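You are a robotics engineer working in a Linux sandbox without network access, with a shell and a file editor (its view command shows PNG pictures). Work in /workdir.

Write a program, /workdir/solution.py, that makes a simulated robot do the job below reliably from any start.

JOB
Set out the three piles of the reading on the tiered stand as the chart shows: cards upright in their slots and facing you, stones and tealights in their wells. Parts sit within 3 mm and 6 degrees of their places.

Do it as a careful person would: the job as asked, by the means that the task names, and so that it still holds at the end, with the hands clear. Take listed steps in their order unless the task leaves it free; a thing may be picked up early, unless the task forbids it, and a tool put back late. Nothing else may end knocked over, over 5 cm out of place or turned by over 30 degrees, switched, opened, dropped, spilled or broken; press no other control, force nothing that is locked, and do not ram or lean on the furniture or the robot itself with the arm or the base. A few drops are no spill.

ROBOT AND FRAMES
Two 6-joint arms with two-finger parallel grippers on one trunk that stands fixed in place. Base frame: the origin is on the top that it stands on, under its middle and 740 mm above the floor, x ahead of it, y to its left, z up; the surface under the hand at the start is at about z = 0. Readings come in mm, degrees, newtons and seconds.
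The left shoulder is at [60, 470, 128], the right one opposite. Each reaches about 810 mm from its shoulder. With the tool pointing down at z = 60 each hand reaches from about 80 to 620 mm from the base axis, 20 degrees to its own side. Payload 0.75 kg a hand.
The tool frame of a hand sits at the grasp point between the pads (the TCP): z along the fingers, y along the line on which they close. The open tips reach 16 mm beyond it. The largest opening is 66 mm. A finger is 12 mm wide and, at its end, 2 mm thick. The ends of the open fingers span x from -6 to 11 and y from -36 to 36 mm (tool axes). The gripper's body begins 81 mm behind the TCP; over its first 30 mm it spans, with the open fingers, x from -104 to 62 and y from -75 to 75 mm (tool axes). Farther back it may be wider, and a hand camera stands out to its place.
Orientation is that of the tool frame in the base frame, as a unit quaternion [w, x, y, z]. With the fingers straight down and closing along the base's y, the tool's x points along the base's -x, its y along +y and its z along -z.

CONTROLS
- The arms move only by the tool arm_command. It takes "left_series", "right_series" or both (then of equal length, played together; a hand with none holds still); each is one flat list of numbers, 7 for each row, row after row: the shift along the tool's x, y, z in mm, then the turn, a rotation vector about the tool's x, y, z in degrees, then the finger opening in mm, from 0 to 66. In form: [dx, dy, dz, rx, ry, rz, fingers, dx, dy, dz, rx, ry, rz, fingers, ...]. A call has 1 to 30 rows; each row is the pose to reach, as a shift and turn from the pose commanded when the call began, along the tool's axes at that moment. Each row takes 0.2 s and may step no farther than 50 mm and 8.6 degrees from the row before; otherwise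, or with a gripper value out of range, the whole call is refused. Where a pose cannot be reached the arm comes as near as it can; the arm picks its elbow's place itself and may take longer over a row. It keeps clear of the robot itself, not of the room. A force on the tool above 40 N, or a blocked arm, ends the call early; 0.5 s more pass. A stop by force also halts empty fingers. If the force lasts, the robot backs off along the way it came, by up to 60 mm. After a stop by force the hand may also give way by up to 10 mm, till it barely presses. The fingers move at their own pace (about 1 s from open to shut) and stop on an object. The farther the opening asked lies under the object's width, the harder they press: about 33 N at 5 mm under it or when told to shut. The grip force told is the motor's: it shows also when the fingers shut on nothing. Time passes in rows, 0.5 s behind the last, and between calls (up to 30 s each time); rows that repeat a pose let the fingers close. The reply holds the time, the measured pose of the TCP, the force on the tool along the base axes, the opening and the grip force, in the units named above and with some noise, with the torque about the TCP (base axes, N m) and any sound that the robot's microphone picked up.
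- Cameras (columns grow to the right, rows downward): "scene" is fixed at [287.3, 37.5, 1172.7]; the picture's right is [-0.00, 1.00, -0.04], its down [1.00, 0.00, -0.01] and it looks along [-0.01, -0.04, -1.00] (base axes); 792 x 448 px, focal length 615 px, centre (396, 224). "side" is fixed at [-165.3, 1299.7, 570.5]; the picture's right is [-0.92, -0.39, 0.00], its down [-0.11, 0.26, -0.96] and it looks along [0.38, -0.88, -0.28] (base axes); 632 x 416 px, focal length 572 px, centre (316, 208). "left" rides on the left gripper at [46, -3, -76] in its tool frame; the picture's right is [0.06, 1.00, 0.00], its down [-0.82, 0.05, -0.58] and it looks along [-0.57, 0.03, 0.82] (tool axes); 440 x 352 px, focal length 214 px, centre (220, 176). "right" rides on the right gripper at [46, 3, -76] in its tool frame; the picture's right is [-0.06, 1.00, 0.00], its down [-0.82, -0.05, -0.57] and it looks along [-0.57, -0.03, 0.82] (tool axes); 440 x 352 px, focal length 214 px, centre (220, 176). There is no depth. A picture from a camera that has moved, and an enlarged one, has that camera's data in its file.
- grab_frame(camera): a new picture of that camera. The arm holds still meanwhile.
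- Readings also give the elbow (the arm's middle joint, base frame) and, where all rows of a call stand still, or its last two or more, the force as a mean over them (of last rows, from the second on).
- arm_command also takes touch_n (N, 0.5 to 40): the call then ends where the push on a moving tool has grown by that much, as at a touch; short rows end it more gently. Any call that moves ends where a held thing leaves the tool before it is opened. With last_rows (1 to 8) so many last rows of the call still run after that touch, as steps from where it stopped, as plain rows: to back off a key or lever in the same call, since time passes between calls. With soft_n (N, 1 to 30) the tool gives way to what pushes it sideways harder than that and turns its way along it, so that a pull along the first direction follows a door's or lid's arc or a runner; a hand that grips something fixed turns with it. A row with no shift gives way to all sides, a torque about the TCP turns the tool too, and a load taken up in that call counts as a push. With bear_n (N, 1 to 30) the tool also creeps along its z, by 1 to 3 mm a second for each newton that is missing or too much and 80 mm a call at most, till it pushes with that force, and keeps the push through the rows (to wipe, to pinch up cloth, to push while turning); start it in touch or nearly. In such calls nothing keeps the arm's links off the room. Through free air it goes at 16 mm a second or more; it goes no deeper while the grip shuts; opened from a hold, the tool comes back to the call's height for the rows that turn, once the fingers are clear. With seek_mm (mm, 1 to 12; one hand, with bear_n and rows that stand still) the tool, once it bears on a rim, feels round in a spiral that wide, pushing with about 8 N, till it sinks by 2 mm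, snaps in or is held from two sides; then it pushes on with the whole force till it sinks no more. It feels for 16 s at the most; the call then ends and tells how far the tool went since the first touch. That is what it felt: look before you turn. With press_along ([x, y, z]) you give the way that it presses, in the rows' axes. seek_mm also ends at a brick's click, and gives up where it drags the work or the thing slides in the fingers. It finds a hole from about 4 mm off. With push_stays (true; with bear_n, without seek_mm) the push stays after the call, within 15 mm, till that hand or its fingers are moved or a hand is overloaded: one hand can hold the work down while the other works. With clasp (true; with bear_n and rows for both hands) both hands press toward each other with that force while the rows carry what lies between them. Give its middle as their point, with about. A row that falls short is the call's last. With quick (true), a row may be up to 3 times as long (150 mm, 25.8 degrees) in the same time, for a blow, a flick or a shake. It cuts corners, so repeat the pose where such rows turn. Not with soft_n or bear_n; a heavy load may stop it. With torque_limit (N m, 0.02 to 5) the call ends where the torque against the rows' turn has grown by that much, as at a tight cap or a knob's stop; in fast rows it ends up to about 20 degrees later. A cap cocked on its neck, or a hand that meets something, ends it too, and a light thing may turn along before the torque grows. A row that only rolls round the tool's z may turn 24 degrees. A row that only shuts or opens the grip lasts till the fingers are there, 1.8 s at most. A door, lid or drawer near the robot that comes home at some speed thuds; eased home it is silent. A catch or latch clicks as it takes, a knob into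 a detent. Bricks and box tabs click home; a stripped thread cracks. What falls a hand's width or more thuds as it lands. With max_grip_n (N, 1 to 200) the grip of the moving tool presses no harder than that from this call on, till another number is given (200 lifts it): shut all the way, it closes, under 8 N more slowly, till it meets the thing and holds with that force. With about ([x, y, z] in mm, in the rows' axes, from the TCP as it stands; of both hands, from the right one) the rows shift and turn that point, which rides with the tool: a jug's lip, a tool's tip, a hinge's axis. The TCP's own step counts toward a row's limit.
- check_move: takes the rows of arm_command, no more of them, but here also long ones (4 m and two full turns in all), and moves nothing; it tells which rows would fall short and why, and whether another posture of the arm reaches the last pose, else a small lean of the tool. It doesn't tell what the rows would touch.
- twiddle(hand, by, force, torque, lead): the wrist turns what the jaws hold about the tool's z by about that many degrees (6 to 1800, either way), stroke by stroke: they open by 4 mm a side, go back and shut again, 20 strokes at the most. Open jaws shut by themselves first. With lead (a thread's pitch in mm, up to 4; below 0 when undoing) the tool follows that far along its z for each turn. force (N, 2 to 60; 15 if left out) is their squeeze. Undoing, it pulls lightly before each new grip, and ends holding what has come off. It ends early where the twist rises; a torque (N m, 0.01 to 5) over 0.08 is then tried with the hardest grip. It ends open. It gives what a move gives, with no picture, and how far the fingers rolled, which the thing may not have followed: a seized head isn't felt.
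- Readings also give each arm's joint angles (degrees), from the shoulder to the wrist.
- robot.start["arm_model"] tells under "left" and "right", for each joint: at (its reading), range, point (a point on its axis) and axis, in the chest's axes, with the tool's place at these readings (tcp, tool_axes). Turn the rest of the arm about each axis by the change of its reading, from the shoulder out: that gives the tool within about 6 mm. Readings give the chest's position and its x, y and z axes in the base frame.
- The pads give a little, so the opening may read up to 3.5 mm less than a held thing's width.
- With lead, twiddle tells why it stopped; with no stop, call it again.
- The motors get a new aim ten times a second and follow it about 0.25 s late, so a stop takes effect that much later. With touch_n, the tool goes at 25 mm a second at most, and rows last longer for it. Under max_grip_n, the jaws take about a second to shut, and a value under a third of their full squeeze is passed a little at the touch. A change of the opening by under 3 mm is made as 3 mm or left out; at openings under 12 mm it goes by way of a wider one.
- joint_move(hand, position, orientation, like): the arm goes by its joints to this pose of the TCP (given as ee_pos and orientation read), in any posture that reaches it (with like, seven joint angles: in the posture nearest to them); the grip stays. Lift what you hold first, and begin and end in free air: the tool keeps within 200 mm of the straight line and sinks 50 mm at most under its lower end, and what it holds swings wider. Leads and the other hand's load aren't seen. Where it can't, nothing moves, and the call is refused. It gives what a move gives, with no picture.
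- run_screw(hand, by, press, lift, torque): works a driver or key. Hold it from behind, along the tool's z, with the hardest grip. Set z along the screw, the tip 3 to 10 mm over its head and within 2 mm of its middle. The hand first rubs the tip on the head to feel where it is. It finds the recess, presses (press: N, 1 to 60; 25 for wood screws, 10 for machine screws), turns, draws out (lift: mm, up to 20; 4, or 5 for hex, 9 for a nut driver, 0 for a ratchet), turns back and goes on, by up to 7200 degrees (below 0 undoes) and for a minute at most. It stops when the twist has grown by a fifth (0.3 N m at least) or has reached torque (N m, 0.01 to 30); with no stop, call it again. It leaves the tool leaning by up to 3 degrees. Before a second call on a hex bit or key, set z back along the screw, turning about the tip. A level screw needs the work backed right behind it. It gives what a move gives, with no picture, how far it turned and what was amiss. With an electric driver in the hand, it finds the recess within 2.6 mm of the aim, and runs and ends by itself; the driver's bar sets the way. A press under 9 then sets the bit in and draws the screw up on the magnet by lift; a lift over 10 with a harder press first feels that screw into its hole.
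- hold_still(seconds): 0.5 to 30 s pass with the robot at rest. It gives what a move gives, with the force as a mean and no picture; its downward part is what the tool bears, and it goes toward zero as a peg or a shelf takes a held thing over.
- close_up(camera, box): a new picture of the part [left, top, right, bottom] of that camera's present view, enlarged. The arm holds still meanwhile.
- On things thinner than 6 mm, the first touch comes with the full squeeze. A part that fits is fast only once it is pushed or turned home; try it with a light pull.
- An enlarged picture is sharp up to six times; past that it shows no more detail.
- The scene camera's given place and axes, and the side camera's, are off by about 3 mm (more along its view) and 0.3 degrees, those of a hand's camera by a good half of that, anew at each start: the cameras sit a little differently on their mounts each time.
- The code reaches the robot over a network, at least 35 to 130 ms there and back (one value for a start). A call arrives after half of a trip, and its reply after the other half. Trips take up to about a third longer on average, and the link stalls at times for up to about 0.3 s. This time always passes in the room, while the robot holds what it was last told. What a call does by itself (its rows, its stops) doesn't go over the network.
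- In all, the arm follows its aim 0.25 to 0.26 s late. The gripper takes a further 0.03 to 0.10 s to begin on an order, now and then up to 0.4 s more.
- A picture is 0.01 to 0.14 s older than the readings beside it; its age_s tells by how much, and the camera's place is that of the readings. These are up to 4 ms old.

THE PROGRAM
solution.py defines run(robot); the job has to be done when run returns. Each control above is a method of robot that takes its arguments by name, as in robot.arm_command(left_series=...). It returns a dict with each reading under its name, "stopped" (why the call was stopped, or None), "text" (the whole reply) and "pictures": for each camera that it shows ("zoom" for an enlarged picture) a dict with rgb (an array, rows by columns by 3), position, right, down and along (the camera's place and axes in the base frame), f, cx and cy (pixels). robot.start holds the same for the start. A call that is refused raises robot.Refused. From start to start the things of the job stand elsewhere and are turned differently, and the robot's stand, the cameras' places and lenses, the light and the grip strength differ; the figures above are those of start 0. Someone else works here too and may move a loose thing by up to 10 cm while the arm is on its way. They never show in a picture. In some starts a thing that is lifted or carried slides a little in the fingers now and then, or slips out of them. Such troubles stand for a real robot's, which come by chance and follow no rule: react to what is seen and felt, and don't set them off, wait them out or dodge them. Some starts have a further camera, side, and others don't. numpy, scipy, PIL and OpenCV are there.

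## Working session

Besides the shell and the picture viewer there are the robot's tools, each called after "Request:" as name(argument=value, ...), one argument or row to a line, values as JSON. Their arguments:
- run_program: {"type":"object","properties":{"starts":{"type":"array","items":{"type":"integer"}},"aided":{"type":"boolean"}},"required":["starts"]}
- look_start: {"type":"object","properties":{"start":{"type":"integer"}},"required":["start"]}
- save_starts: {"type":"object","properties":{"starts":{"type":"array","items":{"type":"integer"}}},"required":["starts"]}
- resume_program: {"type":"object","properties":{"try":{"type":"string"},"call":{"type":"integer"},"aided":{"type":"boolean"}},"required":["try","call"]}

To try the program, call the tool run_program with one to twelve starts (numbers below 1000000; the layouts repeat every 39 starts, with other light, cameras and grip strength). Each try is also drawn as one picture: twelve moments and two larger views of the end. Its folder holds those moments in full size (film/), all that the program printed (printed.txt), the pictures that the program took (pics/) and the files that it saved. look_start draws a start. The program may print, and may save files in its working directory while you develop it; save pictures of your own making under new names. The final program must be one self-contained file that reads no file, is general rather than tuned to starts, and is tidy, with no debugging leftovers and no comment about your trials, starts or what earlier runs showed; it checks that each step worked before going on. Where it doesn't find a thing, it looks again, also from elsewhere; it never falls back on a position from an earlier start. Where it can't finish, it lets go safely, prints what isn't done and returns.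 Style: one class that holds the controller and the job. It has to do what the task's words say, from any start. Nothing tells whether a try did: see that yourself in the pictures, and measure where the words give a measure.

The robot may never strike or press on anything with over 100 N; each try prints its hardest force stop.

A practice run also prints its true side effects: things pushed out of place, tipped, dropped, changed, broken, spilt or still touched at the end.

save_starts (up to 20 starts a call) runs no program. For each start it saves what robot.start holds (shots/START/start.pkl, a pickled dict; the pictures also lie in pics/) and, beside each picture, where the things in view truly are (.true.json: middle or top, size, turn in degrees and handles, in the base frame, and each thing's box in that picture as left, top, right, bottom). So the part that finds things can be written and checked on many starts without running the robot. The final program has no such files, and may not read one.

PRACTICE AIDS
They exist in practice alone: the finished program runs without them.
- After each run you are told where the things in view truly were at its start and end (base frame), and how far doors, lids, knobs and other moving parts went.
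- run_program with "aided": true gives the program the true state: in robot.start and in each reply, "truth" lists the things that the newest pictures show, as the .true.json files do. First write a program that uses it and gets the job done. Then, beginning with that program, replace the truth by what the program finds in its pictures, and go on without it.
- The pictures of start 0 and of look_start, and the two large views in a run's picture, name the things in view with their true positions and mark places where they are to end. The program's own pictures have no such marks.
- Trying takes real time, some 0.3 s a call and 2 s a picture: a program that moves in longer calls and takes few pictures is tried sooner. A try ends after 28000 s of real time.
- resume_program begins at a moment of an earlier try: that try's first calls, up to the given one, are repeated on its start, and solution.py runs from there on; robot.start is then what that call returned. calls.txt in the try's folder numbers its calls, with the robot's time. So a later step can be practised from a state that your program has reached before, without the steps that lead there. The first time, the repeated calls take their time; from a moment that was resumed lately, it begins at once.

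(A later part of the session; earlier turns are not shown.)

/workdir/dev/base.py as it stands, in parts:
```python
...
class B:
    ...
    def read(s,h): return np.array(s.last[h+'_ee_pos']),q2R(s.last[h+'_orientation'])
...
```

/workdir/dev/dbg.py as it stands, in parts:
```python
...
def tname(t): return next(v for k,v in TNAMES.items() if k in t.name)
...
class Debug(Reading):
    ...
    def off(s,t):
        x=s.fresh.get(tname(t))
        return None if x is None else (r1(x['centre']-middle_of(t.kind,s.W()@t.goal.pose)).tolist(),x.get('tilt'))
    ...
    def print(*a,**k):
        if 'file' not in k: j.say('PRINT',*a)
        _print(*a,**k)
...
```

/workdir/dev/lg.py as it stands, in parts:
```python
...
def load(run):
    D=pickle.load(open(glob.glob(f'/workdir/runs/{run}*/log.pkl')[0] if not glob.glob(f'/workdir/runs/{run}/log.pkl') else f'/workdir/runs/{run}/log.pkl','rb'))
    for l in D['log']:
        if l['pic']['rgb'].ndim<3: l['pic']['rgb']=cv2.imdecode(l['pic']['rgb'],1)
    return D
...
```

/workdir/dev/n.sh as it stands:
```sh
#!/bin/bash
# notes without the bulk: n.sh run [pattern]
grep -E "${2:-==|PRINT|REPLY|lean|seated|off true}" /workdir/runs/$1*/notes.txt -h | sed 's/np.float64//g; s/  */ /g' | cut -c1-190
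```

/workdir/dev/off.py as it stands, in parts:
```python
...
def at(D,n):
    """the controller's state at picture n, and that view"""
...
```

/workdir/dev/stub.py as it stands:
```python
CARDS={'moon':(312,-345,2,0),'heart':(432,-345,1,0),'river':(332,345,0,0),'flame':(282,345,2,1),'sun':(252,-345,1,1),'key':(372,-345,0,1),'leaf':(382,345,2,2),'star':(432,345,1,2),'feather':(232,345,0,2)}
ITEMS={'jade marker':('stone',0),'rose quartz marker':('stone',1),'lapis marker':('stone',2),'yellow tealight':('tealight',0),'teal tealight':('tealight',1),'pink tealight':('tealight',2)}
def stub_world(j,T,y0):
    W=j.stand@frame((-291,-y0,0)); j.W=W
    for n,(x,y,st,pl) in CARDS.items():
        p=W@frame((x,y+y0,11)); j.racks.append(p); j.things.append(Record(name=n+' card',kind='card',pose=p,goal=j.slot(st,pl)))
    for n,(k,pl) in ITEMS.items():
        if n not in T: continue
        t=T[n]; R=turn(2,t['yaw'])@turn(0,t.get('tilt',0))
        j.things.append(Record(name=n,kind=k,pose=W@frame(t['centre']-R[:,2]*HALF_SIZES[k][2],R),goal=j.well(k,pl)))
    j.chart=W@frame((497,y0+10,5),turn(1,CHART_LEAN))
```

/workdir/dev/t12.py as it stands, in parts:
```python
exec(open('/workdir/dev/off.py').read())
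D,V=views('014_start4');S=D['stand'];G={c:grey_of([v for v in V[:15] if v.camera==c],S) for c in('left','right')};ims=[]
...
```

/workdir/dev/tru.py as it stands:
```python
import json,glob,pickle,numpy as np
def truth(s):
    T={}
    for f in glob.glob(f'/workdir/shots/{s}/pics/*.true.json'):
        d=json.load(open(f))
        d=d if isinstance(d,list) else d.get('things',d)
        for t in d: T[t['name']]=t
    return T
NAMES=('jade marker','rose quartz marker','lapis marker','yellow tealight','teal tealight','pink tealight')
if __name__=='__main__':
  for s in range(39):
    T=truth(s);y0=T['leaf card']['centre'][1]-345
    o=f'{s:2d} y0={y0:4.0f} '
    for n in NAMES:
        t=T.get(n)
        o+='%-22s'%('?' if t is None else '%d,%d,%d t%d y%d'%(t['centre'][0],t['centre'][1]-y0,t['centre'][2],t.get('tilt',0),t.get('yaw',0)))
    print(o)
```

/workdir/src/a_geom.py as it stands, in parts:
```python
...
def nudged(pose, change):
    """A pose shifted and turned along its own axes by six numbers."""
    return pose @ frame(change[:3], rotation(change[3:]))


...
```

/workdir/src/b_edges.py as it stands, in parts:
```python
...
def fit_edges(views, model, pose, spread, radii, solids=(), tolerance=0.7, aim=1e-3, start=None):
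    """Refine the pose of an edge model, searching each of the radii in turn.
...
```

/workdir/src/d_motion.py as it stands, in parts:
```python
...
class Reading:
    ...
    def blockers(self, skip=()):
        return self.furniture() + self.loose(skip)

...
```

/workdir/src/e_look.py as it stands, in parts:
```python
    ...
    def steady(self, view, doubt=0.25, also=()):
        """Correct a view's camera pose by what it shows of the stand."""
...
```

View /workdir/view/m.png

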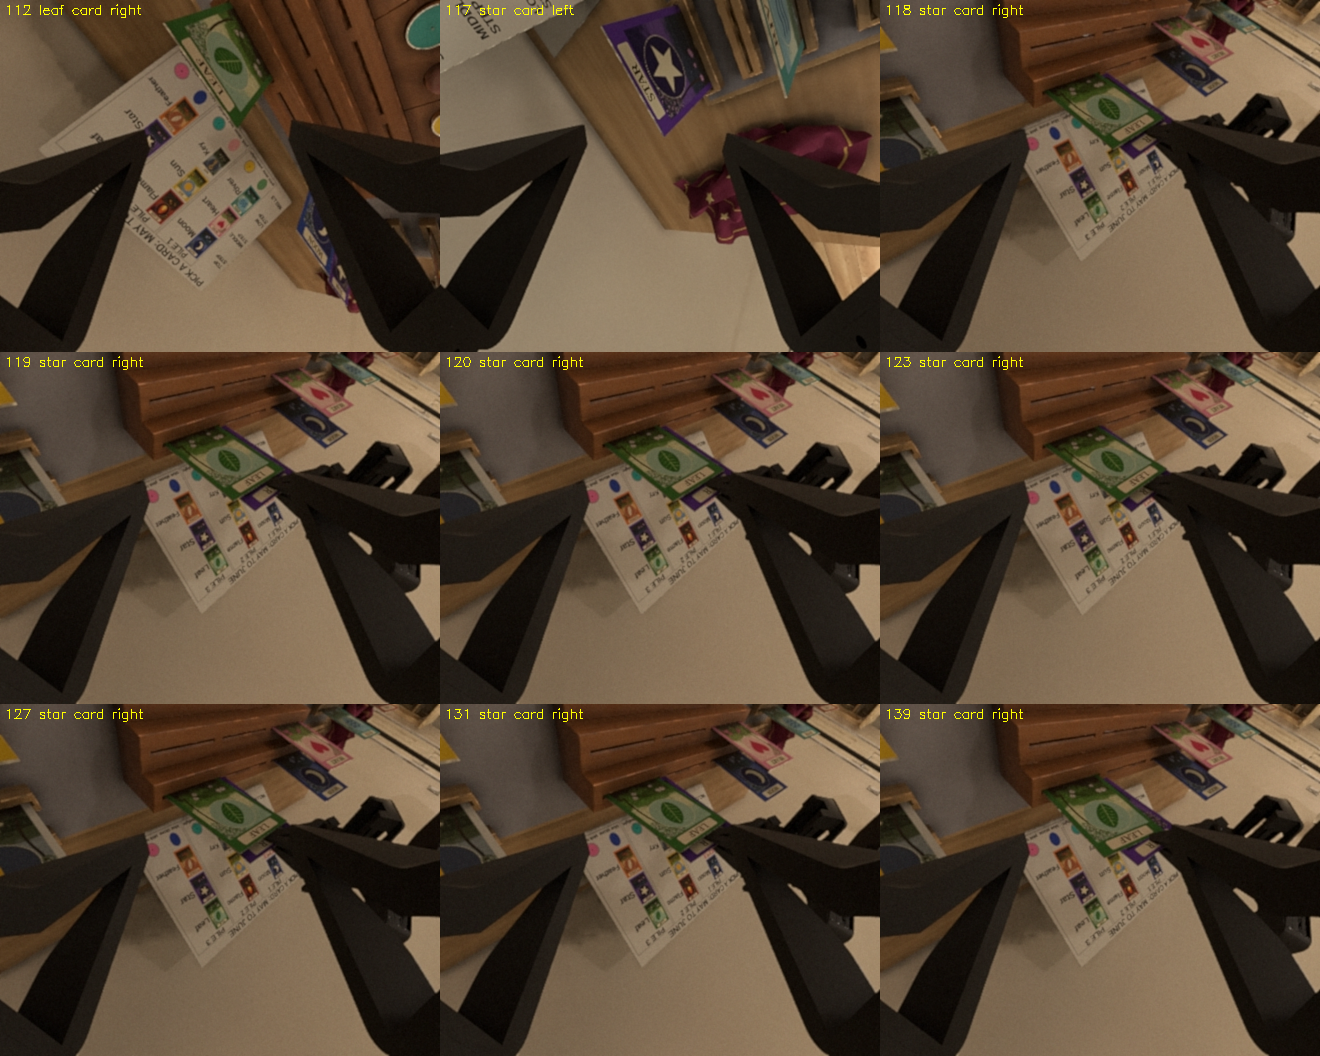

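```bash
cd /workdir && dev/n.sh 019_start22 '==|PRINT|REPLY|seated|off true' | awk -F'[][ ]' '$2>=250 && $2<=1030' | cut -c1-170 | head -70
```

```text
[264 t=459 p71] seated 5.6/-1.5 3.5/-0.1 1.8/1.7 1.7/5.2 [-0.7 -0.6 1.8 0.1 0.3] pad -0.1
[266 t=463 p71] off true ([0.7, 2.0, 16.0], 1)
[270 t=468 p73] == DONE lapis marker [-0.6 0.8 0.7] true ([-0.3, 1.0, 0.0], 0)
[270 t=468 p73] == plan leaf card left 7.3 ('stop', array([292.5, 18.6, 17. ]), array([0., 0., 1.])) z [-0.0, -0.17, -0.98] at [386.8 245. 82. ] off [ 10.6 462.4 -56. ]
[298 t=511 p76] seated 19.1/0.7 14.6/-0.4 11.2/-0.3 10.2/2.4 7.4/3.1 4.4/3.7 -1.1/1.8 -1.2/5.3 [-80.1 234.4 -51.4 -0.1 -1.5] pad -83.5
[301 t=514 p77] off true ([-89.0, 238.0, -50.0], 5)
[301 t=514 p77] == plan leaf card right 0.7 goal z [0.07, 0.17, -0.98] at [287.7 19.4 88.1] off [-88.5 236.8 -49.9]
[304 t=523 p78] PRINT the top card of pile 3 is not where it was
[304 t=523 p78] PRINT the top card of pile 3 is not to be seen
[304 t=523 p78] PRINT the top card of pile 3 is not to be seen
[304 t=523 p78] PRINT the top card of pile 3 is not to be seen
[304 t=523 p78] PRINT the top card of pile 3 is not to be seen
[304 t=523 p78] == plan star card left 7.3 ('stop', array([292.5, 18.6, 17. ]), array([0., 0., 1.])) z [0.0, -0.17, -0.98] at [436.5 244.6 82. ] off [102.3 462. -31. ]
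[415 t=656 p88] PRINT the middle card of pile 3 does not go in
[524 t=768 p97] PRINT the middle card of pile 3 does not go in
[634 t=881 p106] PRINT the middle card of pile 3 does not go in
[634 t=881 p106] PRINT there is no way to set the middle card of pile 3 down as it is held
[634 t=881 p106] PRINT there is no way to set the middle card of pile 3 down as it is held
[654 t=901 p108] seated 22.5/2.8 18.2/2.0 14.7/2.0 13.8/4.6 12.9/7.2 18.0/0.9 14.7/1.1 10.8/0.7 9.2/2.6 8.4/5.3 7.9/8.3 21.7/1.3 20.3/3.5 16.7/3.3 16.1/6.2 15.9/9.5 17.3/
[657 t=904 p109] off true ([1.0, 235.0, 0.0], 0)
[657 t=904 p109] == plan star card right 0.6 goal z [-0.01, 0.34, -0.94] at [335.6 17.3 113.1] off [ 1.4 234.7 0.1]
[684 t=952 p112] seated 14.5/-0.8 12.0/0.2 9.3/1.0 5.1/0.5 1.3/0.2 -0.2/2.3 -0.6/5.4 [ 4.4 0.3 -0.5 -0. -0.8] pad 2.7
[687 t=955 p113] off true ([0.0, 1.0, 0.0], 0)
[687 t=955 p113] == DONE star card [0.8 1.3 0. ] true ([0.0, 1.0, 0.0], 0)
[687 t=955 p113] == plan feather card right 4.1 goal z [0.0, 0.77, -0.64] at [237.9 245.4 81.7] off [-54.3 462.8 -6.3]
[717 t=1007 p116] seated 17.9/0.9 14.4/0.9 11.4/1.4 8.1/1.3 4.6/1.2 1.3/1.4 0.1/3.2 0.2/6.9 [ 1. 3.8 0.2 1.3 -0.4] pad -0.0
[720 t=1010 p117] off true ([4.0, 1.0, 0.0], 4)
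[720 t=1010 p117] == plan feather card right 5.1 goal z [-0.07, 0.0, -1.0] at [ 296.8 -216.5 87.8] off [ 4.6 0.8 -0.2]
[743 t=1051 p120] seated 16.2/0.9 13.4/1.6 8.5/0.2 4.7/-0.1 2.0/0.7 -0.3/1.9 -0.4/5.3 [ 1. 0. -0.2 0.1 -0.2] pad 0.5
[746 t=1054 p121] off true ([0.0, -1.0, 0.0], 0)
[746 t=1054 p121] == DONE feather card [ 0.2 -0.8 -0. ] true ([0.0, -1.0, 0.0], 0)
[746 t=1054 p121] == plan flame card left 2.9 goal z [-0.0, -0.77, -0.64] at [287.8 245.3 81.9] off [-88.5 344.8 -56.1]
[761 t=1086 p122] PRINT the top card of pile 2 has slipped
[764 t=1092 p123] PRINT the top card of pile 2 is not where it was
[764 t=1092 p123] PRINT the top card of pile 2 is not to be seen
[764 t=1092 p123] PRINT the top card of pile 2 is not to be seen
[764 t=1092 p123] PRINT the top card of pile 2 is not to be seen
[764 t=1092 p123] PRINT the top card of pile 2 is not to be seen
[764 t=1092 p123] == plan moon card right 1.2 goal z [0.0, 0.5, -0.87] at [ 316.5 -443.5 82.1] off [ -60. -462. -55.9]
[851 t=1190 p135] seated 16.2/0.9 16.2/4.4 16.1/7.7 16.7/-0.7 15.8/1.9 15.8/5.4 15.8/8.8 15.7/-0.3 15.0/2.5 15.2/6.1 14.5/8.8 14.2/1.5 14.0/4.8 13.9/8.1 18.2/-0.2 15.8/0.
[854 t=1193 p136] off true ([1.0, -2.0, 0.0], 0)
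[854 t=1193 p136] == DONE moon card [ 0.6 0.6 -0.2] true ([1.0, -2.0, 0.0], 0)
[854 t=1193 p136] == plan heart card right 0.6 goal z [-0.0, 0.34, -0.94] at [ 436.4 -443.1 82.2] off [ 101.9 -461.7 -30.8]
```

```bash
cd /workdir && cat > dev/cards.py <<'E'
import sys,re,glob
for run in sys.argv[1:]:
  for d in sorted(glob.glob(f'/workdir/runs/{run}*')):
    try: L=open(d+'/notes.txt').read().split('\n')
    except: continue
    cur=None;g=None
    for l in L:
        l=re.sub(' +',' ',l)
        if '== plan' in l: cur=l.split('== plan ')[1][:70]; 
        if 'gauged' in l: g=l.split('foot-goal')[1].split('sq')[0]
        if 'seated' in l: s=l.split('seated')[1]; n=len(s.split('[')[0].split()); s='['+s.split('[')[1]
        if 'off true' in l and 'card' in cur and 'goal' in cur and int(l[1:].split()[0])<1100:
            c=cur.split()
            print(d[-11:],c[0],c[2],cur.split(' z ')[1].split(']')[0]+']','g',g,'n',n,s,'->',l.split('off true')[1])
E
python3 dev/cards.py 018 019 | sed 's/\.0,/,/g' | cut -c1-190
```

```text
/018_start4 moon right [0, 0.77, -0.64] g  [ 1.2 0.3 21.6]  n 8 [ 2.2 3.2 -1. 0.6 -0.4 -0.2] ->  ([0, 2, 0.0], 0)
/018_start4 leaf left [0, -0.77, -0.64] g  [ 0.5 0.3 19.6]  n 5 [-0.2 -1.7 3. -0.7 -0.6 -0.1] ->  ([-2, 1, 0.0], 1)
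/018_start4 heart right [0, 0.64, -0.77] g  [ 0.4 0. 21.2]  n 7 [ 0.6 1.8 -0.1 0.2 -0.2 -0.1] ->  ([-5, -1, 0.0], 5)
/018_start4 heart left [0.08, 0, -1.0] g  [ 0.3 -0.2 23.3]  n 9 [ 0.1 -1.6 0.9 -0.5 -0.2 0.1] ->  ([-0, 2, 0.0], 0)
/018_start4 star left [0, -0.64, -0.77] g  [ 0.3 0.2 18.3]  n 8 [ 1.3 -3. -0.2 -1.3 0.2 0.2] ->  ([-0, 0, 0.0], 0)
/018_start4 feather left [0, -0.5, -0.87] g  [ 1.1 238.2 28.6]  n 8 [ 0.3 237.2 -0.1 -1.3 0.5 -0.3] ->  ([-1, 238, 0.0], 0)
/018_start4 feather left [0, -0.5, -0.87] g  [ 0.3 236.8 34.7]  n 8 [ 0.5 242.8 4.8 -3.8 4.5 -0.7] ->  ([3, 235, 0.0], 3)
/018_start4 feather right [-0.04, 0.77, -0.64] g  [ 0. 0.5 25.1]  n 7 [ 1.3 2.9 0.8 0.7 0.2 -0.2] ->  ([0, 1, 0.0], 0)
/018_start4 sun right [0, 0.34, -0.94] g  [-0.7 -1.9 23.7]  n 7 [ 1.2 2.6 0.5 0.2 -0.3 -0. ] ->  ([1, 1, 0.0], 0)
/018_start4 key right [0, 0.18, -0.98] g  [ 0.5 -0.2 21.5]  n 7 [ 0.7 -0.8 -2.9 0.2 -0.1 -0.2] ->  ([-0, 0, 0.0], 0)
/018_start4 river left [-0.09, -0, -1.0] g  [ 0.6 -0.8 28.6]  n 6 [ 1.4 4.4 2.2 -3.2 3.5 -0.7] ->  ([-2, -0, 0.0], 1)
/019_start0 moon right [0.01, 0.77, -0.64] g  [-1.5 2.7 28. -0.3 -0.3]  n 5 [ 2. -3.2 0.3 -1.7 -1.8] pad -2.1 ->  ([-5, -1, 0.0], 5)
/019_start0 moon left [0.09, 0, -1.0] g  [-0.3 1. 29.2 0.1 -0.1]  n 7 [ 2. -2.6 5.1 -0.6 -1.2] pad -0.6 ->  ([3, -1, 0.0], 3)
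/019_start0 moon left [-0.05, -0.17, -0.98] g  [-0.4 -1.2 27.2 0.1 -0.2]  n 6 [ 1.6 -0. 2. 0.5 -1.1] pad -0.9 ->  ([0, 2, 0.0], 0)
/019_start0 leaf left [0, -0.77, -0.64] g  [ 0. -0.8 21.9 0.6 0.1]  n 9 [-2. 1.7 0.8 0.8 0.3] pad -1.4 ->  ([0, 2, 0.0], 0)
/019_start0 leaf right [0, 0.18, -0.98] g  [-0.7 0.7 27. -0.5 0. ]  n 12 [-1.5 -0.4 5.7 -0.8 -0.1] pad -1.8 ->  ([-5, -1, 0.0], 5)
/019_start0 heart right [0.01, 0.64, -0.77] g  [ 1.3 1. 24.8 -0.1 -0. ]  n 8 [-2. 0.3 -0.5 0.4 1.3] pad 0.8 ->  ([0, -1, 0.0], 0)
019_start13 leaf left [-0, -0.77, -0.64] g  [-0.6 0.4 25.1 0.2 -0.2]  n 6 [ 3.3 -1.7 0.1 -0. -2.4] pad -2.1 ->  ([-5, 1, 0.0], 5)
019_start13 leaf right [0.09, -0, -1.0] g  [-0. 1.6 27.6 0.2 0. ]  n 7 [ 2.2 2. 1.8 0.4 -1.1] pad -0.4 ->  ([1, -1, 0.0], 1)
019_start13 moon right [-0.01, 0.77, -0.64] g  [ 3.2 -2.2 24.8 -0.3 0. ]  n 13 [-0.2 2.9 0.6 1.2 0.6] pad 1.2 ->  ([2, -0, 0.0], 1)
019_start13 star left [-0, -0.64, -0.77] g  [-1.1 0. 27. 0.1 -0.4]  n 6 [ 4.9 -1.6 -1.1 -0.1 -2.2] pad -0.1 ->  ([-4, -1, 0.0], 4)
019_start13 star right [0.06, -0, -1.0] g  [ 0.5 0.2 25.6 0.2 -0.3]  n 7 [ 2.7 2.5 -0.1 0.6 -1.2] pad -0.1 ->  ([-5, 1, 0.0], 5)
019_start13 star right [0.08, 0, -1.0] g  [ 2.2 -0.2 28.9 -0.2 -0.1]  n 7 [-1.3 -0.6 0.2 -0.1 0.4] pad -0.4 ->  ([-1, -1, 0.0], 1)
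019_start13 heart right [-0, 0.64, -0.77] g  [ 1.5 -1.6 25.7 -0.4 -0.1]  n 12 [-0.6 3.4 -0.3 1.6 1.4] pad 2.4 ->  ([1, 1, 0.0], 1)
019_start13 feather left [-0, -0.5, -0.87] g  [-1.6 1.4 26.4 0.2 -0.6]  n 7 [ 4.7 -2.5 -0.5 -0.3 -2.9] pad -1.8 ->  ([-5, -1, 0.0], 5)
019_start13 feather right [0.09, 0, -1.0] g  [ 2.3 0.5 25.6 0.2 -0.4]  n 8 [-1.3 3.4 -0.7 1. 0.4] pad -0.5 ->  ([-0, 2, 0.0], 0)
019_start13 flame left [-0, -0.5, -0.87] g  [ 0.7 1.4 24.7 -0. -0. ]  n 6 [-0.5 -0.8 1.7 -1. 0.9] pad 1.4 ->  ([-1, -1, 0.0], 1)
019_start13 sun right [-0, 0.34, -0.94] g  [ 1.2 -0.4 25.6 0.2 -0.1]  n 7 [-1.1 2.5 1.7 0.9 0. ] pad -1.1 ->  ([-2, -1, 0.0], 1)
019_start13 sun left [0.02, -0.34, -0.94] g  [-0.5 0.2 26.9 -0.2 -0.1]  n 6 [ 2.2 -4.2 0.8 -0.9 -1.3] pad -0.6 ->  ([-5, -1, 0.0], 5)
019_start13 sun right [0.08, 0.34, -0.94] g  [ 1.1 -1. 25.4 0.4 -0.3]  n 8 [ 3.6 3.3 -1.2 1.2 -1.1] pad 1.0 ->  ([1, -1, 0.0], 0)
019_start13 key right [0, 0.17, -0.98] g  [ 0.9 -0.2 24.9 0.2 -0.3]  n 5 [ 2.6 -1.7 3.8 -0.1 -0.7] pad 1.0 ->  ([0, -1, 0.0], 0)
019_start13 river left [-0, 0, -1.0] g  [-0.2 0.1 25.7 -0.1 -0.1]  n 8 [ 4. -2.5 -1.3 -0.6 -1.2] pad 1.3 ->  ([1, -1, 0.0], 0)
019_start22 star right [-0.01, 0.34, -0.94] g  [-2.8 -1.1 27.5 -0.3 0. ]  n 7 [ 4.4 0.3 -0.5 -0. -0.8] pad 2.7 ->  ([0, 1, 0.0], 0)
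019_start22 feather right [0, 0.77, -0.64] g  [-1.8 -2.6 24.1 -0.5 0.2]  n 8 [ 1. 3.8 0.2 1.3 -0.4] pad -0.0 ->  ([4, 1, 0.0], 4)
019_start22 feather right [-0.07, 0, -1.0] g  [-0.8 0.1 26.8 -0.1 0.1]  n 7 [ 1. 0. -0.2 0.1 -0.2] pad 0.5 ->  ([0, -1, 0.0], 0)
019_start22 moon right [0, 0.5, -0.87] g  [ 0.4 3.9 24.2 0.4 -0.1]  n 22 [-1.5 3.6 -0.1 0.7 0.5] pad -0.4 ->  ([1, -2, 0.0], 0)
/019_start7 leaf left [-0.01, -0.77, -0.64] g  [-2. 3.2 23.4 1.2 -0.3]  n 17 [-1.9 0. 0.9 -0.1 0.3] pad -1.1 ->  ([0, 1, 0.0], 0)
/019_start7 moon right [0.01, 0.77, -0.64] g  [-0.3 2.5 27.9 -0.1 -0.3]  n 6 [ 4.9 -2.6 -0.9 -1.8 -2.6] pad -1.0 ->  ([-5, -1, 0.0], 5)
/019_start7 moon left [0.09, -0, -1.0] g  [ 1.1 -0.1 26. 0.1 -0.1]  n 6 [-0.8 -0.1 1. -0.1 0.2] pad -0.3 ->  ([-1, 1, 0.0], 0)
/019_start7 star left [-0.01, -0.64, -0.77] g  [-0.3 1.7 23.5 0.8 -0.2]  n 7 [-0. -3.1 -0.4 -0.5 -0.2] pad -0.5 ->  ([0, 1, 0.0], 0)
/019_start7 feather left [-0, -0.5, -0.87] g  [ 1.4 -1.1 23.1 0.7 -0.2]  n 10 [ 3.8 2.1 -2.2 1. -0.9] pad 1.8 ->  ([1, 1, 0.0], 0)
/019_start7 flame left [-0, -0.5, -0.87] g  [ 0.1 0.5 28.1 0. 0.1]  n 7 [-1.7 -1.6 -1.3 -1.1 1. ] pad 0.5 ->  ([-1, 1, 0.0], 0)
/019_start7 sun right [0.01, 0.34, -0.94] g  [-1.7 1.4 22.9 -0.8 0.3]  n 7 [ 3.3 -4.3 -0.6 -2. -1.3] pad 0.3 ->  ([1, -1, 0.0], 0)
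/019_start7 river left [0.01, -0, -1.0] g  [ 0.2 -1.2 27.6 -0.2 -0.4]  n 7 [ 3.1 -1.8 -0.9 -0.3 -0.9] pad 1.1 ->  ([0, -1, 0.0], 0)
```

```bash
cd /workdir && tail -qn1 runs/019_*/printed.txt runs/018*/printed.txt; dev/n.sh 019_start7 '==|PRINT|REPLY' | cut -c1-170 | awk '{k=$0; sub(/^\[[^]]*\]/,"",k); if(k!=p) print; p=k}' | head -70
```

```text
calls 3857 pics 602 t 4250 real 6733 cpu 109
calls 818 pics 161 t 1292 real 1259 cpu 43
calls 2440 pics 387 t 2862 real 4397 cpu 76
calls 936 pics 281 t 1797 real 1575 cpu 79
calls 891 pics 154 t 1255 real 1281 cpu 36
[78 t=168 p34] == plan pink tealight right 0.4 goal z [0.1, -0.09, -0.99] at [ 240.4 -260.4 16.5] off [ 19.7 -114.5 -13. ]
[103 t=206 p39] == DONE pink tealight [0. 0.6 1.1] true ([-0.3, 0.9, 0.5], 0)
[108 t=218 p41] == plan rose quartz marker left 0.0 goal z [-0.0, -0.0, -1.0] at [242.2 215.8 30. ] off [ 19.9 185.8 -10. ]
[135 t=258 p46] == DONE rose quartz marker [-0.4 -1. 0.4] true ([-0.3, -1.0, 0.0], 0)
[135 t=258 p46] == plan yellow tealight left 0.2 goal z [-0.07, 0.11, -0.99] at [322.4 234.8 16.5] off [ 99.7 144.8 -13. ]
[160 t=292 p51] == DONE yellow tealight [-0.5 -0.8 1.8] true ([-0.3, -1.1, 0.5], 0)
[165 t=304 p53] PRINT the green stone of pile 1 is not where it seemed to be
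[175 t=320 p60] == plan teal tealight right 0.0 goal z [-0.0, 0.0, -1.0] at [441.2 -83.8 16.5] off [219.4 -55.9 -13. ]
[197 t=357 p65] == DONE teal tealight [-0. 1.1 -0.9] true ([-0.3, 0.9, 0.5], 0)
[202 t=372 p67] == plan lapis marker left 0.7 goal z [0.13, -0.22, -0.97] at [605. 235.8 21. ] off [383.8 323.8 -19. ]
[204 t=378 p68] PRINT the blue stone of pile 3 has been moved
[208 t=385 p70] == plan lapis marker left 0.7 goal z [0.13, -0.22, -0.97] at [605.3 235.4 21. ] off [384.1 323.4 -19. ]
[210 t=392 p71] PRINT the blue stone of pile 3 has been moved
[214 t=400 p73] == plan lapis marker left 0.7 goal z [0.13, -0.22, -0.97] at [605.4 235.6 21. ] off [384.2 323.6 -19. ]
[216 t=406 p74] PRINT the blue stone of pile 3 has been moved
[220 t=413 p76] == plan lapis marker left 0.7 goal z [0.13, -0.22, -0.97] at [605.4 235.5 21. ] off [384.2 323.6 -19. ]
[222 t=419 p77] PRINT the blue stone of pile 3 has been moved
[226 t=426 p79] == plan lapis marker left 0.7 goal z [0.13, -0.22, -0.97] at [605.1 235.9 21. ] off [383.9 323.9 -19. ]
[228 t=431 p80] PRINT the blue stone of pile 3 has been moved
[232 t=438 p82] == plan lapis marker left 0.7 goal z [0.13, -0.22, -0.97] at [605.3 235.6 21. ] off [384.1 323.6 -19. ]
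[234 t=444 p83] PRINT the blue stone of pile 3 has been moved
[234 t=444 p83] == plan leaf card left 3.2 goal z [-0.01, -0.77, -0.64] at [381.9 342.4 81.9] off [ 15.3 462.6 -56.1]
[304 t=532 p92] == DONE leaf card [-0.7 -2.2 -0. ] true ([0.0, 1.0, 0.0], 0)
[304 t=532 p92] == plan moon card right 3.2 goal z [0.01, 0.77, -0.64] at [ 305. -347.4 82.1] off [ -63.7 -463.1 -55.9]
[332 t=579 p96] == plan moon card left 0.8 goal z [0.09, -0.0, -1.0] at [363.2 117.7 137.7] off [-5.4 1.9 -0.3]
[361 t=624 p100] == DONE moon card [-0.9 0.2 0.6] true ([-1.0, 1.0, 0.0], 0)
[361 t=624 p100] == plan star card left 2.2 goal z [-0.01, -0.64, -0.77] at [431.6 342. 81.9] off [107. 461.9 -31.1]
[391 t=674 p104] == DONE star card [-0.3 0.7 -0.3] true ([0.0, 1.0, 0.0], 0)
[391 t=674 p104] == plan heart card right 2.2 goal z [0.01, 0.64, -0.77] at [ 424.6 -348.9 82.1] off [ 97.9 -464.9 -30.9]
[400 t=699 p105] REPLY stopped in row 9 (right hand): the held thing left the tool; the commanded pose is now the measured one [] [7.0, -27.8, 0.0, 105.2, -1.0, 99.9, 5.8
[403 t=703 p105] PRINT the right arm was stopped in row 9 (right hand): the held thing left the tool; the commanded pose is now the measured one
[405 t=707 p106] PRINT the middle card of pile 1 is not where it was
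[405 t=707 p106] PRINT the middle card of pile 1 is not to be seen
[405 t=707 p106] == plan feather card left 1.5 goal z [-0.0, -0.5, -0.87] at [231.5 344.1 81.6] off [-51.1 463.7 -6.4]
[449 t=767 p112] == DONE feather card [ 0.3 0.4 -0.2] true ([1.0, 1.0, 0.0], 0)
[449 t=767 p112] == plan flame card left 1.0 goal z [-0.0, -0.5, -0.87] at [282.9 343.2 81.9] off [-84.8 345.5 -56.1]
[477 t=813 p116] == DONE flame card [-0.6 1.9 0.3] true ([-1.0, 1.0, 0.0], 0)
[477 t=813 p116] == plan sun card right 0.4 goal z [0.01, 0.34, -0.94] at [ 245.3 -346.5 81.9] off [ -80.3 -344.6 -31.1]
[508 t=866 p120] == DONE sun card [ 0.7 -1.9 0.2] true ([1.0, -1.0, 0.0], 0)
[508 t=866 p120] == plan key card right 0.1 goal z [0.01, 0.17, -0.98] at [ 365. -348.1 81.7] off [ 81.4 -346.5 -6.3]
[511 t=873 p121] PRINT the low card of pile 2 is not where it was
[511 t=873 p121] PRINT the low card of pile 2 is not to be seen
[511 t=873 p121] == plan river card left 0.0 goal z [0.01, -0.0, -1.0] at [332.4 342.6 81.9] off [ 47.8 226.1 -6.1]
[541 t=919 p125] == DONE river card [-0.4 -1.3 -0.3] true ([0.0, -1.0, 0.0], 0)
[547 t=939 p127] == plan lapis marker left 0.7 goal z [0.1, -0.37, -0.92] at [605.5 235.5 21. ] off [384.2 323.6 -19. ]
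[578 t=1003 p132] == DONE lapis marker [ 0.4 -1.5 0.7] true ([0.7, -1.0, 0.0], 0)
[578 t=1003 p132] PRINT the middle card of pile 1 is not to be seen
[578 t=1003 p132] PRINT the low card of pile 2 is not to be seen
[595 t=1032 p141] PRINT the green stone of pile 1 is not where it seemed to be
[643 t=1152 p158] PRINT the green stone of pile 1 is not to be seen
[758 t=1424 p201] PRINT the green stone of pile 1 is not where it seemed to be
[774 t=1450 p210] PRINT the middle card of pile 1 is not to be seen
[774 t=1450 p210] PRINT the low card of pile 2 is not to be seen
[790 t=1475 p219] PRINT the green stone of pile 1 is not where it seemed to be
[838 t=1597 p236] PRINT the green stone of pile 1 is not to be seen
[904 t=1746 p262] PRINT the green stone of pile 1 is not where it seemed to be
[936 t=1797 p280] PRINT Not done: the middle card of pile 1
[936 t=1797 p280] PRINT Not done: the low card of pile 2
[936 t=1797 p280] PRINT Not done: the green stone of pile 1
```

View /workdir/runs/019_start7/film.png

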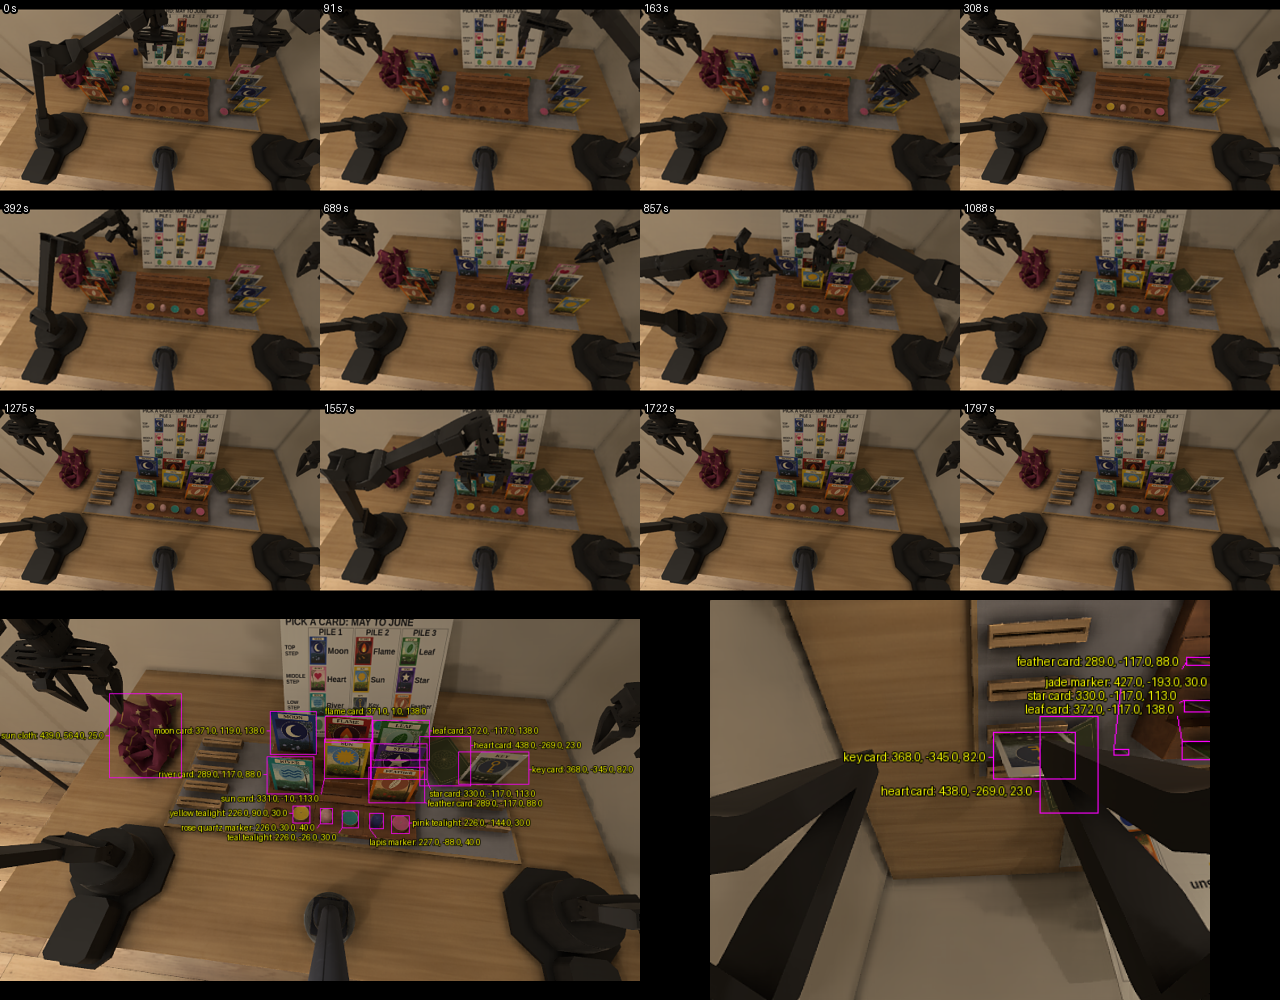

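```bash
cd /workdir && sed -n '393,403p' runs/019_start7/calls.txt | cut -c1-220; sed -n '278,286p' runs/019_start0/calls.txt | cut -c1-200;  dev/n.sh 019_start7 '.' | awk -F'[][ ]' '($2>=160 && $2<=166)||($2>=197 && $2<=206)||($2>=391 && $2<=405) || ($2>=509&&$2<=511)' | cut -c1-150; python3 dev/lg.py 019_start7 "52,53,67,68,106,121" 3
```

```text
393 682.2 s arm_command
394 682.3 s grab_frame
395 689.0 s arm_command
396 691.4 s arm_command
397 692.8 s arm_command
398 693.6 s arm_command
399 696.1 s arm_command
400 698.6 s arm_command
401 699.5 s joint_move
402 700.7 s arm_command
403 702.7 s arm_command
278 498.4 s close_up
279 500.9 s arm_command
280 502.2 s arm_command
281 503.0 s arm_command
282 505.4 s arm_command
283 507.5 s arm_command
284 508.3 s joint_move
285 509.9 s arm_command
286 511.9 s arm_command
[160 t=292 p51] steady left 49 0.69 [-1.4 -0.2 -0.7 -0.1 0.4 0.1]
[160 t=292 p51] fit part yellow tealight left 120 1.0 err [-0.2 0.3 1.3] tilt 0.2/0
[160 t=292 p51] == DONE yellow tealight [-0.5 -0.8 1.8] true ([-0.3, -1.1, 0.5], 0)
[165 t=304 p53] fit part jade marker right 40 0.33 err [ 3.2 -0.3 -4.5] tilt 2.6/0
[165 t=304 p53] PRINT the green stone of pile 1 is not where it seemed to be
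[197 t=357 p65] steady right 38 0.72 [ 0.1 1.4 -0.7 0.2 0.1 0.2]
[197 t=357 p65] fit part teal tealight right 120 1.0 err [ 0.3 0.2 -1.4] tilt 0.5/0
[197 t=357 p65] == DONE teal tealight [-0. 1.1 -0.9] true ([-0.3, 0.9, 0.5], 0)
[202 t=372 p67] fit part lapis marker left 117 0.98 err [ 1.5 -0.9 0.1] tilt 0.7/0
[202 t=372 p67] == plan lapis marker left 0.7 goal z [0.13, -0.22, -0.97] at [605. 235.8 21. ] off [383.8 323.8 -19. ]
[204 t=378 p68] PRINT the blue stone of pile 3 has been moved
[391 t=674 p104] steady right 96 0.81 [ 0.8 -1.5 0.1 -0.2 -0.3 -0.1]
[391 t=674 p104] fit card star card right 299 0.84 err [ 0.2 0.4 -0.9] tilt 0.2/0
[391 t=674 p104] fit card star card right 301 0.85 err [-0.3 -0.3 -0.3] tilt 0.3/0
[391 t=674 p104] off true ([0.0, 1.0, 0.0], 0)
[391 t=674 p104] == DONE star card [-0.3 0.7 -0.3] true ([0.0, 1.0, 0.0], 0)
[391 t=674 p104] == plan heart card right 2.2 goal z [0.01, 0.64, -0.77] at [ 424.6 -348.9 82.1] off [ 97.9 -464.9 -30.9]
[394 t=682 p105] steady right 0 0.0 [ 0. 0. 0. -0. 0. -0.]
[394 t=682 p105] fit card heart card right 266 0.83 err [1.9 0.4 0.7] tilt 0.3/0
[394 t=682 p105] fit card heart card right 266 0.83 err [2.1 0.4 0.4] tilt 0.1/0
[397 t=693 p105] shut 0.0 27.3 idle 22.8
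[400 t=699 p105] REPLY stopped in row 9 (right hand): the held thing left the tool; the commanded pose is now the measured one [] [7.0, -27.8, 0.0, 10
[400 t=699 p105] ANCHOR right [0. 0. 0. 0. 0. 0.]
[403 t=703 p105] PRINT the right arm was stopped in row 9 (right hand): the held thing left the tool; the commanded pose is now the measured one
[405 t=707 p106] steady right 8 0.89 [ 0.2 -0.2 -0.6 0.1 0. 0. ]
[405 t=707 p106] fit card heart card right 56 0.18 err [ -2.4 -74.5 58.2] tilt 1.7/85
[405 t=707 p106] PRINT the middle card of pile 1 is not where it was
[405 t=707 p106] PRINT the middle card of pile 1 is not to be seen
[405 t=707 p106] PRINT the middle card of pile 1 is not to be seen
[405 t=707 p106] PRINT the middle card of pile 1 is not to be seen
[405 t=707 p106] PRINT the middle card of pile 1 is not to be seen
[405 t=707 p106] == plan feather card left 1.5 goal z [-0.0, -0.5, -0.87] at [231.5 344.1 81.6] off [-51.1 463.7 -6.4]
[511 t=873 p121] steady right 0 0.0 [-0. -0. 0. 0. 0. 0.]
[511 t=873 p121] fit card key card right 147 0.45 err [ 0.4 -0.4 -1.2] tilt 2.5/5
[511 t=873 p121] PRINT the low card of pile 2 is not where it was
[511 t=873 p121] PRINT the low card of pile 2 is not to be seen
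[511 t=873 p121] PRINT the low card of pile 2 is not to be seen
[511 t=873 p121] PRINT the low card of pile 2 is not to be seen
[511 t=873 p121] PRINT the low card of pile 2 is not to be seen
[511 t=873 p121] PRINT the low card of pile 2 is not to be seen
[511 t=873 p121] == plan river card left 0.0 goal z [0.01, -0.0, -1.0] at [332.4 342.6 81.9] off [ 47.8 226.1 -6.1]
```

View /workdir/view/m.png

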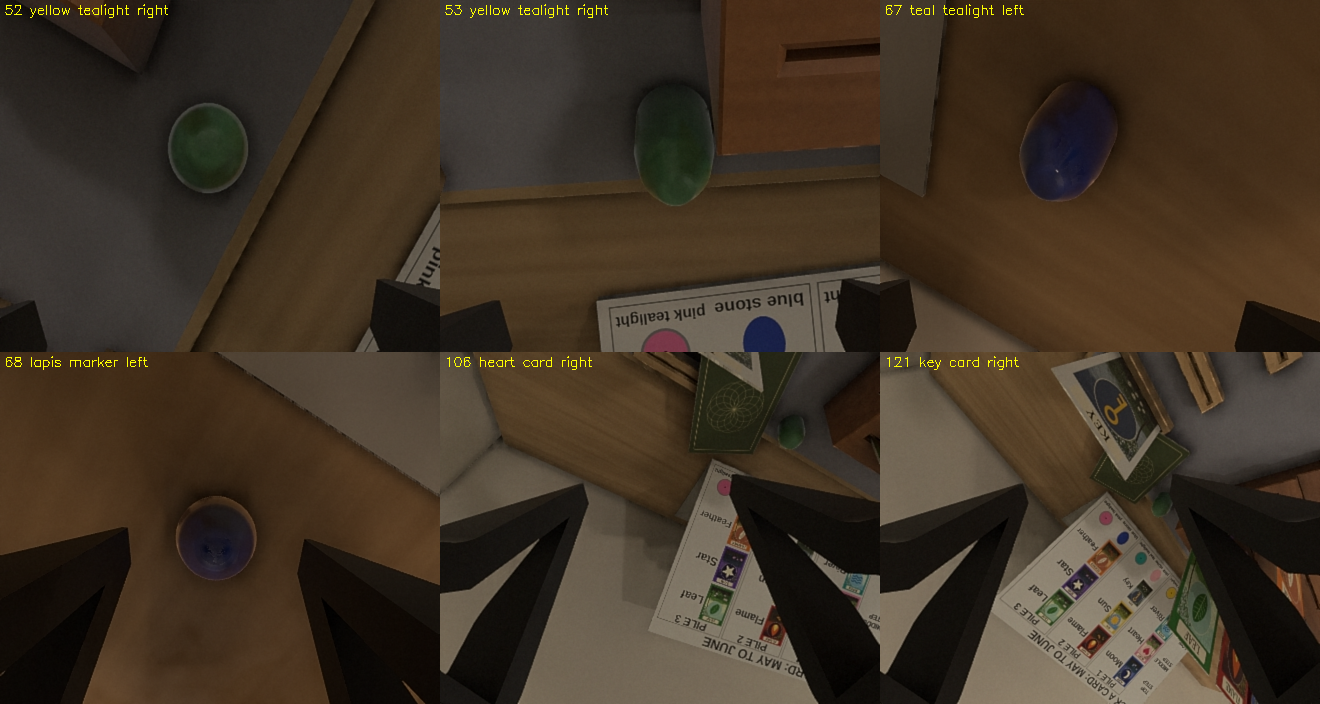

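```bash
cd /workdir && cat > dev/st.py <<'E'
import sys,pickle,glob,re
pat=sys.argv[1]
for run in sys.argv[2:]:
  for f in sorted(glob.glob(f'/workdir/runs/{run}*/log.pkl')):
    D=pickle.load(open(f,'rb'));H={}
    for i,l in enumerate(D['log']):
        for n,t in (l.get('truth') or {}).items():
            if re.search(pat,n):
                k=(tuple(int(c) for c in t['centre']),t.get('tilt'))
                h=H.setdefault(n,[])
                if not h or h[-1][1]!=k: h.append((f"{round(l['t'])}:{l['tag'].split()[0] if l['tag'] else ''}",k))
    for n,h in H.items():
        if n.endswith('card'): h=[x for x in h if x[1][0][2] in (88,113,138) and abs(x[1][0][1])<260]
        print(f.split('/')[-2],n,' '.join(f'{a} {k[0][0]},{k[0][1]},{k[0][2]}/{k[1]}' for a,k in h))
E
python3 dev/st.py card 019_start13 019_start7 018 | cut -c1-330
```

```text
019_start13 moon card 737:moon 374,118,138/1 783:star 374,118,138/2 825:star 375,118,138/2 864:star 375,118,138/3 892:heart 376,118,138/3 925:heart 377,118,138/4 972:feather 377,118,138/5 1019:feather 378,118,138/5
019_start13 flame card 1063:flame 371,-1,138/1 1238:key 370,-1,138/1
019_start13 leaf card 629:leaf 367,-117,138/5 671:leaf 373,-119,138/1 709:moon 374,-119,138/1 905:heart 374,-119,138/2 972:feather 375,-119,138/2 1152:sun 376,-119,138/3 1283:river 376,-119,138/4
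019_start13 heart card 925:heart 331,119,113/1 972:feather 332,119,113/1 1019:feather 332,119,113/2 1109:sun 333,119,113/2 1135:sun 333,119,113/3 1152:sun 334,119,113/3 1178:sun 334,119,113/4 1198:sun 336,119,113/5
019_start13 sun card 1109:sun 328,-1,113/1 1152:sun 325,-1,113/5 1198:sun 331,-1,113/0
019_start13 star card 783:star 326,-119,113/4 825:star 325,-117,113/5 864:star 329,-119,113/1 1238:key 328,-119,113/1
019_start13 river card 1283:river 289,117,88/0
019_start13 key card 1238:key 288,-1,88/0
019_start13 feather card 972:feather 283,-119,88/5 1019:feather 288,-116,88/0
019_start13 card work board 129:rose 313,0,14/0
019_start7 moon card 579:moon 367,117,138/5 624:moon 371,119,138/0
019_start7 flame card 813:flame 371,1,138/0
019_start7 leaf card 532:leaf 372,-117,138/0
019_start7 heart card 
019_start7 sun card 866:sun 331,-1,113/0
019_start7 star card 674:star 330,-117,113/0
019_start7 river card 919:river 288,117,88/0 1000:lapis 289,117,88/0
019_start7 key card 
019_start7 feather card 748:feather 288,-118,113/1 767:feather 289,-117,88/0 813:flame 288,-117,88/0 919:river 289,-117,88/0
018_start4 moon card 489:moon 372,120,138/0
018_start4 flame card 
018_start4 leaf card 544:leaf 370,-117,138/1 547:leaf 375,-117,138/2 555:leaf 369,-117,138/2 560:leaf 374,-117,138/2 566:leaf 370,-117,138/1 632:heart 370,-117,138/2 742:star 369,-117,138/2 897:feather 369,-117,138/3 1075:sun 368,-117,138/3 1144:key 368,-117,138/4 1235:river 367,-117,138/4
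018_start4 heart card 619:heart 327,117,113/3 625:heart 332,117,113/1 628:heart 326,117,113/3 632:heart 332,117,113/1 638:heart 325,117,113/5 692:heart 330,120,113/0
018_start4 sun card 1094:sun 331,1,113/0
018_start4 star card 742:star 330,-118,113/0
018_start4 river card 1235:river 293,118,88/5 1244:river 286,118,88/1
018_start4 key card 1144:key 288,0,88/0
018_start4 feather card 805:feather 287,120,88/0 890:feather 293,117,88/5 897:feather 291,117,88/3 957:feather 288,-118,113/0 970:feather 288,-117,88/0
018_start4 card work board 128:rose 313,0,14/0
```

```bash
cd /workdir && cat > dev/t17.py <<'E'
exec(open('/workdir/dev/off.py').read())
def lean(j,p): return np.degrees(np.arcsin((j.stand[:3,0]@p[:3,2])))
res=[]
for run in sys.argv[1:]:
    D=load(run);L=D['log']
    for n,l in enumerate(L[:160]):
        if l['camera']=='scene' or not l['tag'].endswith('card') or any(a['held'] for a in l['arms']): continue
        if not any(a['held'] for a in L[n-1]['arms']): continue
        t=(l['truth'] or {}).get(l['tag'])
        if t is None or t['centre'][2] not in (88,113,138): continue
        j,v=at(D,n);card=next(c for c in j.things if tname(c)==l['tag'])
        seat=card.goal.pose
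        if abs(seat[1,3]-t['centre'][1])>20: continue
        card.pose=seat
        f=j.steady(v,0.5)
        out=[]
        for spread,aim in (((3,4,4,3,4,2),1e-3),((0.5,1.5,0.5,0.1,4,0.7),1e-3),((0.5,1.5,0.5,0.1,4,0.7),0.2)):
            best=None
            for a in (-4,0,4):
                s=nudged(seat,[0,0,0,0,a,0])
                fit=fit_edges([v],card.edges,seat,spread,(5,4,3,2,2),j.blockers([card]),0.9,aim=aim,start=s)
                if best is None or fit.count>best.count: best=fit
            out.append(f'{lean(j,best.pose):5.2f} ({best.count} {best.share:.2f})')
        # true camera
        print(run,n,l['tag'][:6],l['camera'],'true',t['tilt'],round(t['centre'][0]-(288,330,372)[(88,113,138).index(t['centre'][2])]),'st',f.count,round(f.share,2),*out)
E
python3 dev/t17.py 019_start13 019_start7 019_start0 019_start22
```

```text
019_start13 98 leaf c right true 5 -5 st 96 0.81 -4.89 (319 0.85) -5.11 (317 0.84) -5.07 (316 0.84)
019_start13 102 leaf c left true 1 1 st 66 0.84  0.74 (326 0.86)  0.83 (320 0.84)  0.80 (319 0.84)
019_start13 110 moon c left true 1 2 st 88 0.89  1.23 (299 0.76)  1.09 (301 0.77)  1.06 (304 0.78)
019_start13 114 star c right true 4 -4 st 117 0.78 -3.44 (303 0.75) -3.55 (295 0.73) -3.48 (301 0.75)
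019_start13 118 star c left true 5 -5 st 109 0.87 -4.69 (291 0.72) -4.68 (294 0.72) -4.73 (285 0.70)
019_start13 122 star c left true 1 -1 st 99 0.86 -0.14 (294 0.72) -0.23 (285 0.69) -0.21 (295 0.72)
019_start13 128 heart  left true 1 1 st 68 0.75  1.35 (283 0.86)  1.27 (282 0.86)  1.26 (280 0.85)
019_start13 132 feathe right true 5 -5 st 132 0.74 -4.98 (322 0.88) -4.99 (321 0.87) -4.95 (321 0.87)
019_start13 136 feathe left true 0 0 st 55 0.65  0.82 (311 0.83)  0.85 (311 0.84)  0.85 (313 0.84)
019_start13 140 flame  right true 1 -1 st 34 0.74 -0.41 (306 0.79) -0.45 (303 0.79) -0.40 (309 0.80)
019_start13 144 sun ca left true 1 -2 st 44 0.8 -0.98 (326 0.88) -1.13 (324 0.88) -1.10 (325 0.87)
019_start13 148 sun ca right true 5 -5 st 48 0.8 -4.68 (319 0.88) -4.60 (326 0.90) -4.60 (318 0.88)
019_start13 152 sun ca left true 0 1 st 48 0.68  0.21 (326 0.88) -0.03 (317 0.86)  0.01 (323 0.86)
019_start13 156 key ca left true 0 0 st 95 0.65  0.40 (279 0.73)  0.10 (273 0.71)  0.13 (281 0.73)
019_start7 92 leaf c right true 0 0 st 88 0.75 -0.51 (305 0.82) -0.62 (303 0.82) -0.58 (303 0.82)
019_start7 96 moon c left true 5 -5 st 78 0.84 -4.89 (290 0.82) -5.01 (297 0.84) -4.97 (297 0.84)
019_start7 100 moon c right true 0 -1 st 45 0.87 -0.48 (297 0.83) -0.37 (296 0.83) -0.42 (295 0.83)
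019_start7 104 star c right true 0 0 st 96 0.81 -0.10 (301 0.86) -0.27 (306 0.86) -0.23 (301 0.85)
019_start7 112 feathe right true 0 1 st 190 0.75  0.14 (317 0.88)  0.13 (308 0.85)  0.14 (311 0.86)
019_start7 116 flame  right true 0 -1 st 37 0.77 -0.26 (291 0.84) -0.14 (289 0.84) -0.16 (286 0.83)
019_start7 120 sun ca left true 0 1 st 87 0.75  0.25 (342 0.94)  0.14 (343 0.94)  0.14 (344 0.95)
019_start7 125 river  right true 0 0 st 68 0.73 -0.62 (335 0.87) -0.67 (339 0.88) -0.66 (339 0.87)
019_start0 90 moon c left true 5 -5 st 85 0.71 -4.72 (266 0.77) -4.91 (252 0.73) -5.01 (260 0.75)
019_start0 94 moon c right true 3 3 st 20 0.74  2.67 (260 0.75)  2.82 (269 0.78)  2.66 (267 0.77)
019_start0 98 moon c right true 0 0 st 55 0.82 -0.53 (268 0.77) -0.36 (261 0.76) -0.49 (259 0.75)
019_start0 105 leaf c right true 0 0 st 29 0.83 -0.09 (282 0.79)  0.40 (277 0.79)  0.26 (280 0.80)
019_start0 110 leaf c left true 5 -5 st 77 0.88 -4.96 (277 0.79) -4.79 (278 0.79) -4.84 (277 0.79)
019_start0 116 heart  left true 0 0 st 114 0.64  0.12 (261 0.82) -0.05 (256 0.80) -0.04 (259 0.80)
019_start22 113 star c left true 0 0 st 95 0.92  0.22 (293 0.80)  0.24 (293 0.80)  0.22 (292 0.80)
019_start22 117 feathe left true 4 4 st 59 0.83  4.16 (325 0.88)  4.16 (321 0.88)  4.16 (321 0.88)
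019_start22 121 feathe left true 0 0 st 84 0.76  0.54 (315 0.86)  0.46 (318 0.87)  0.47 (319 0.87)
019_start22 136 moon c left true 0 1 st 62 0.52  0.54 (294 0.83)  0.47 (305 0.86)  0.50 (305 0.85)
```

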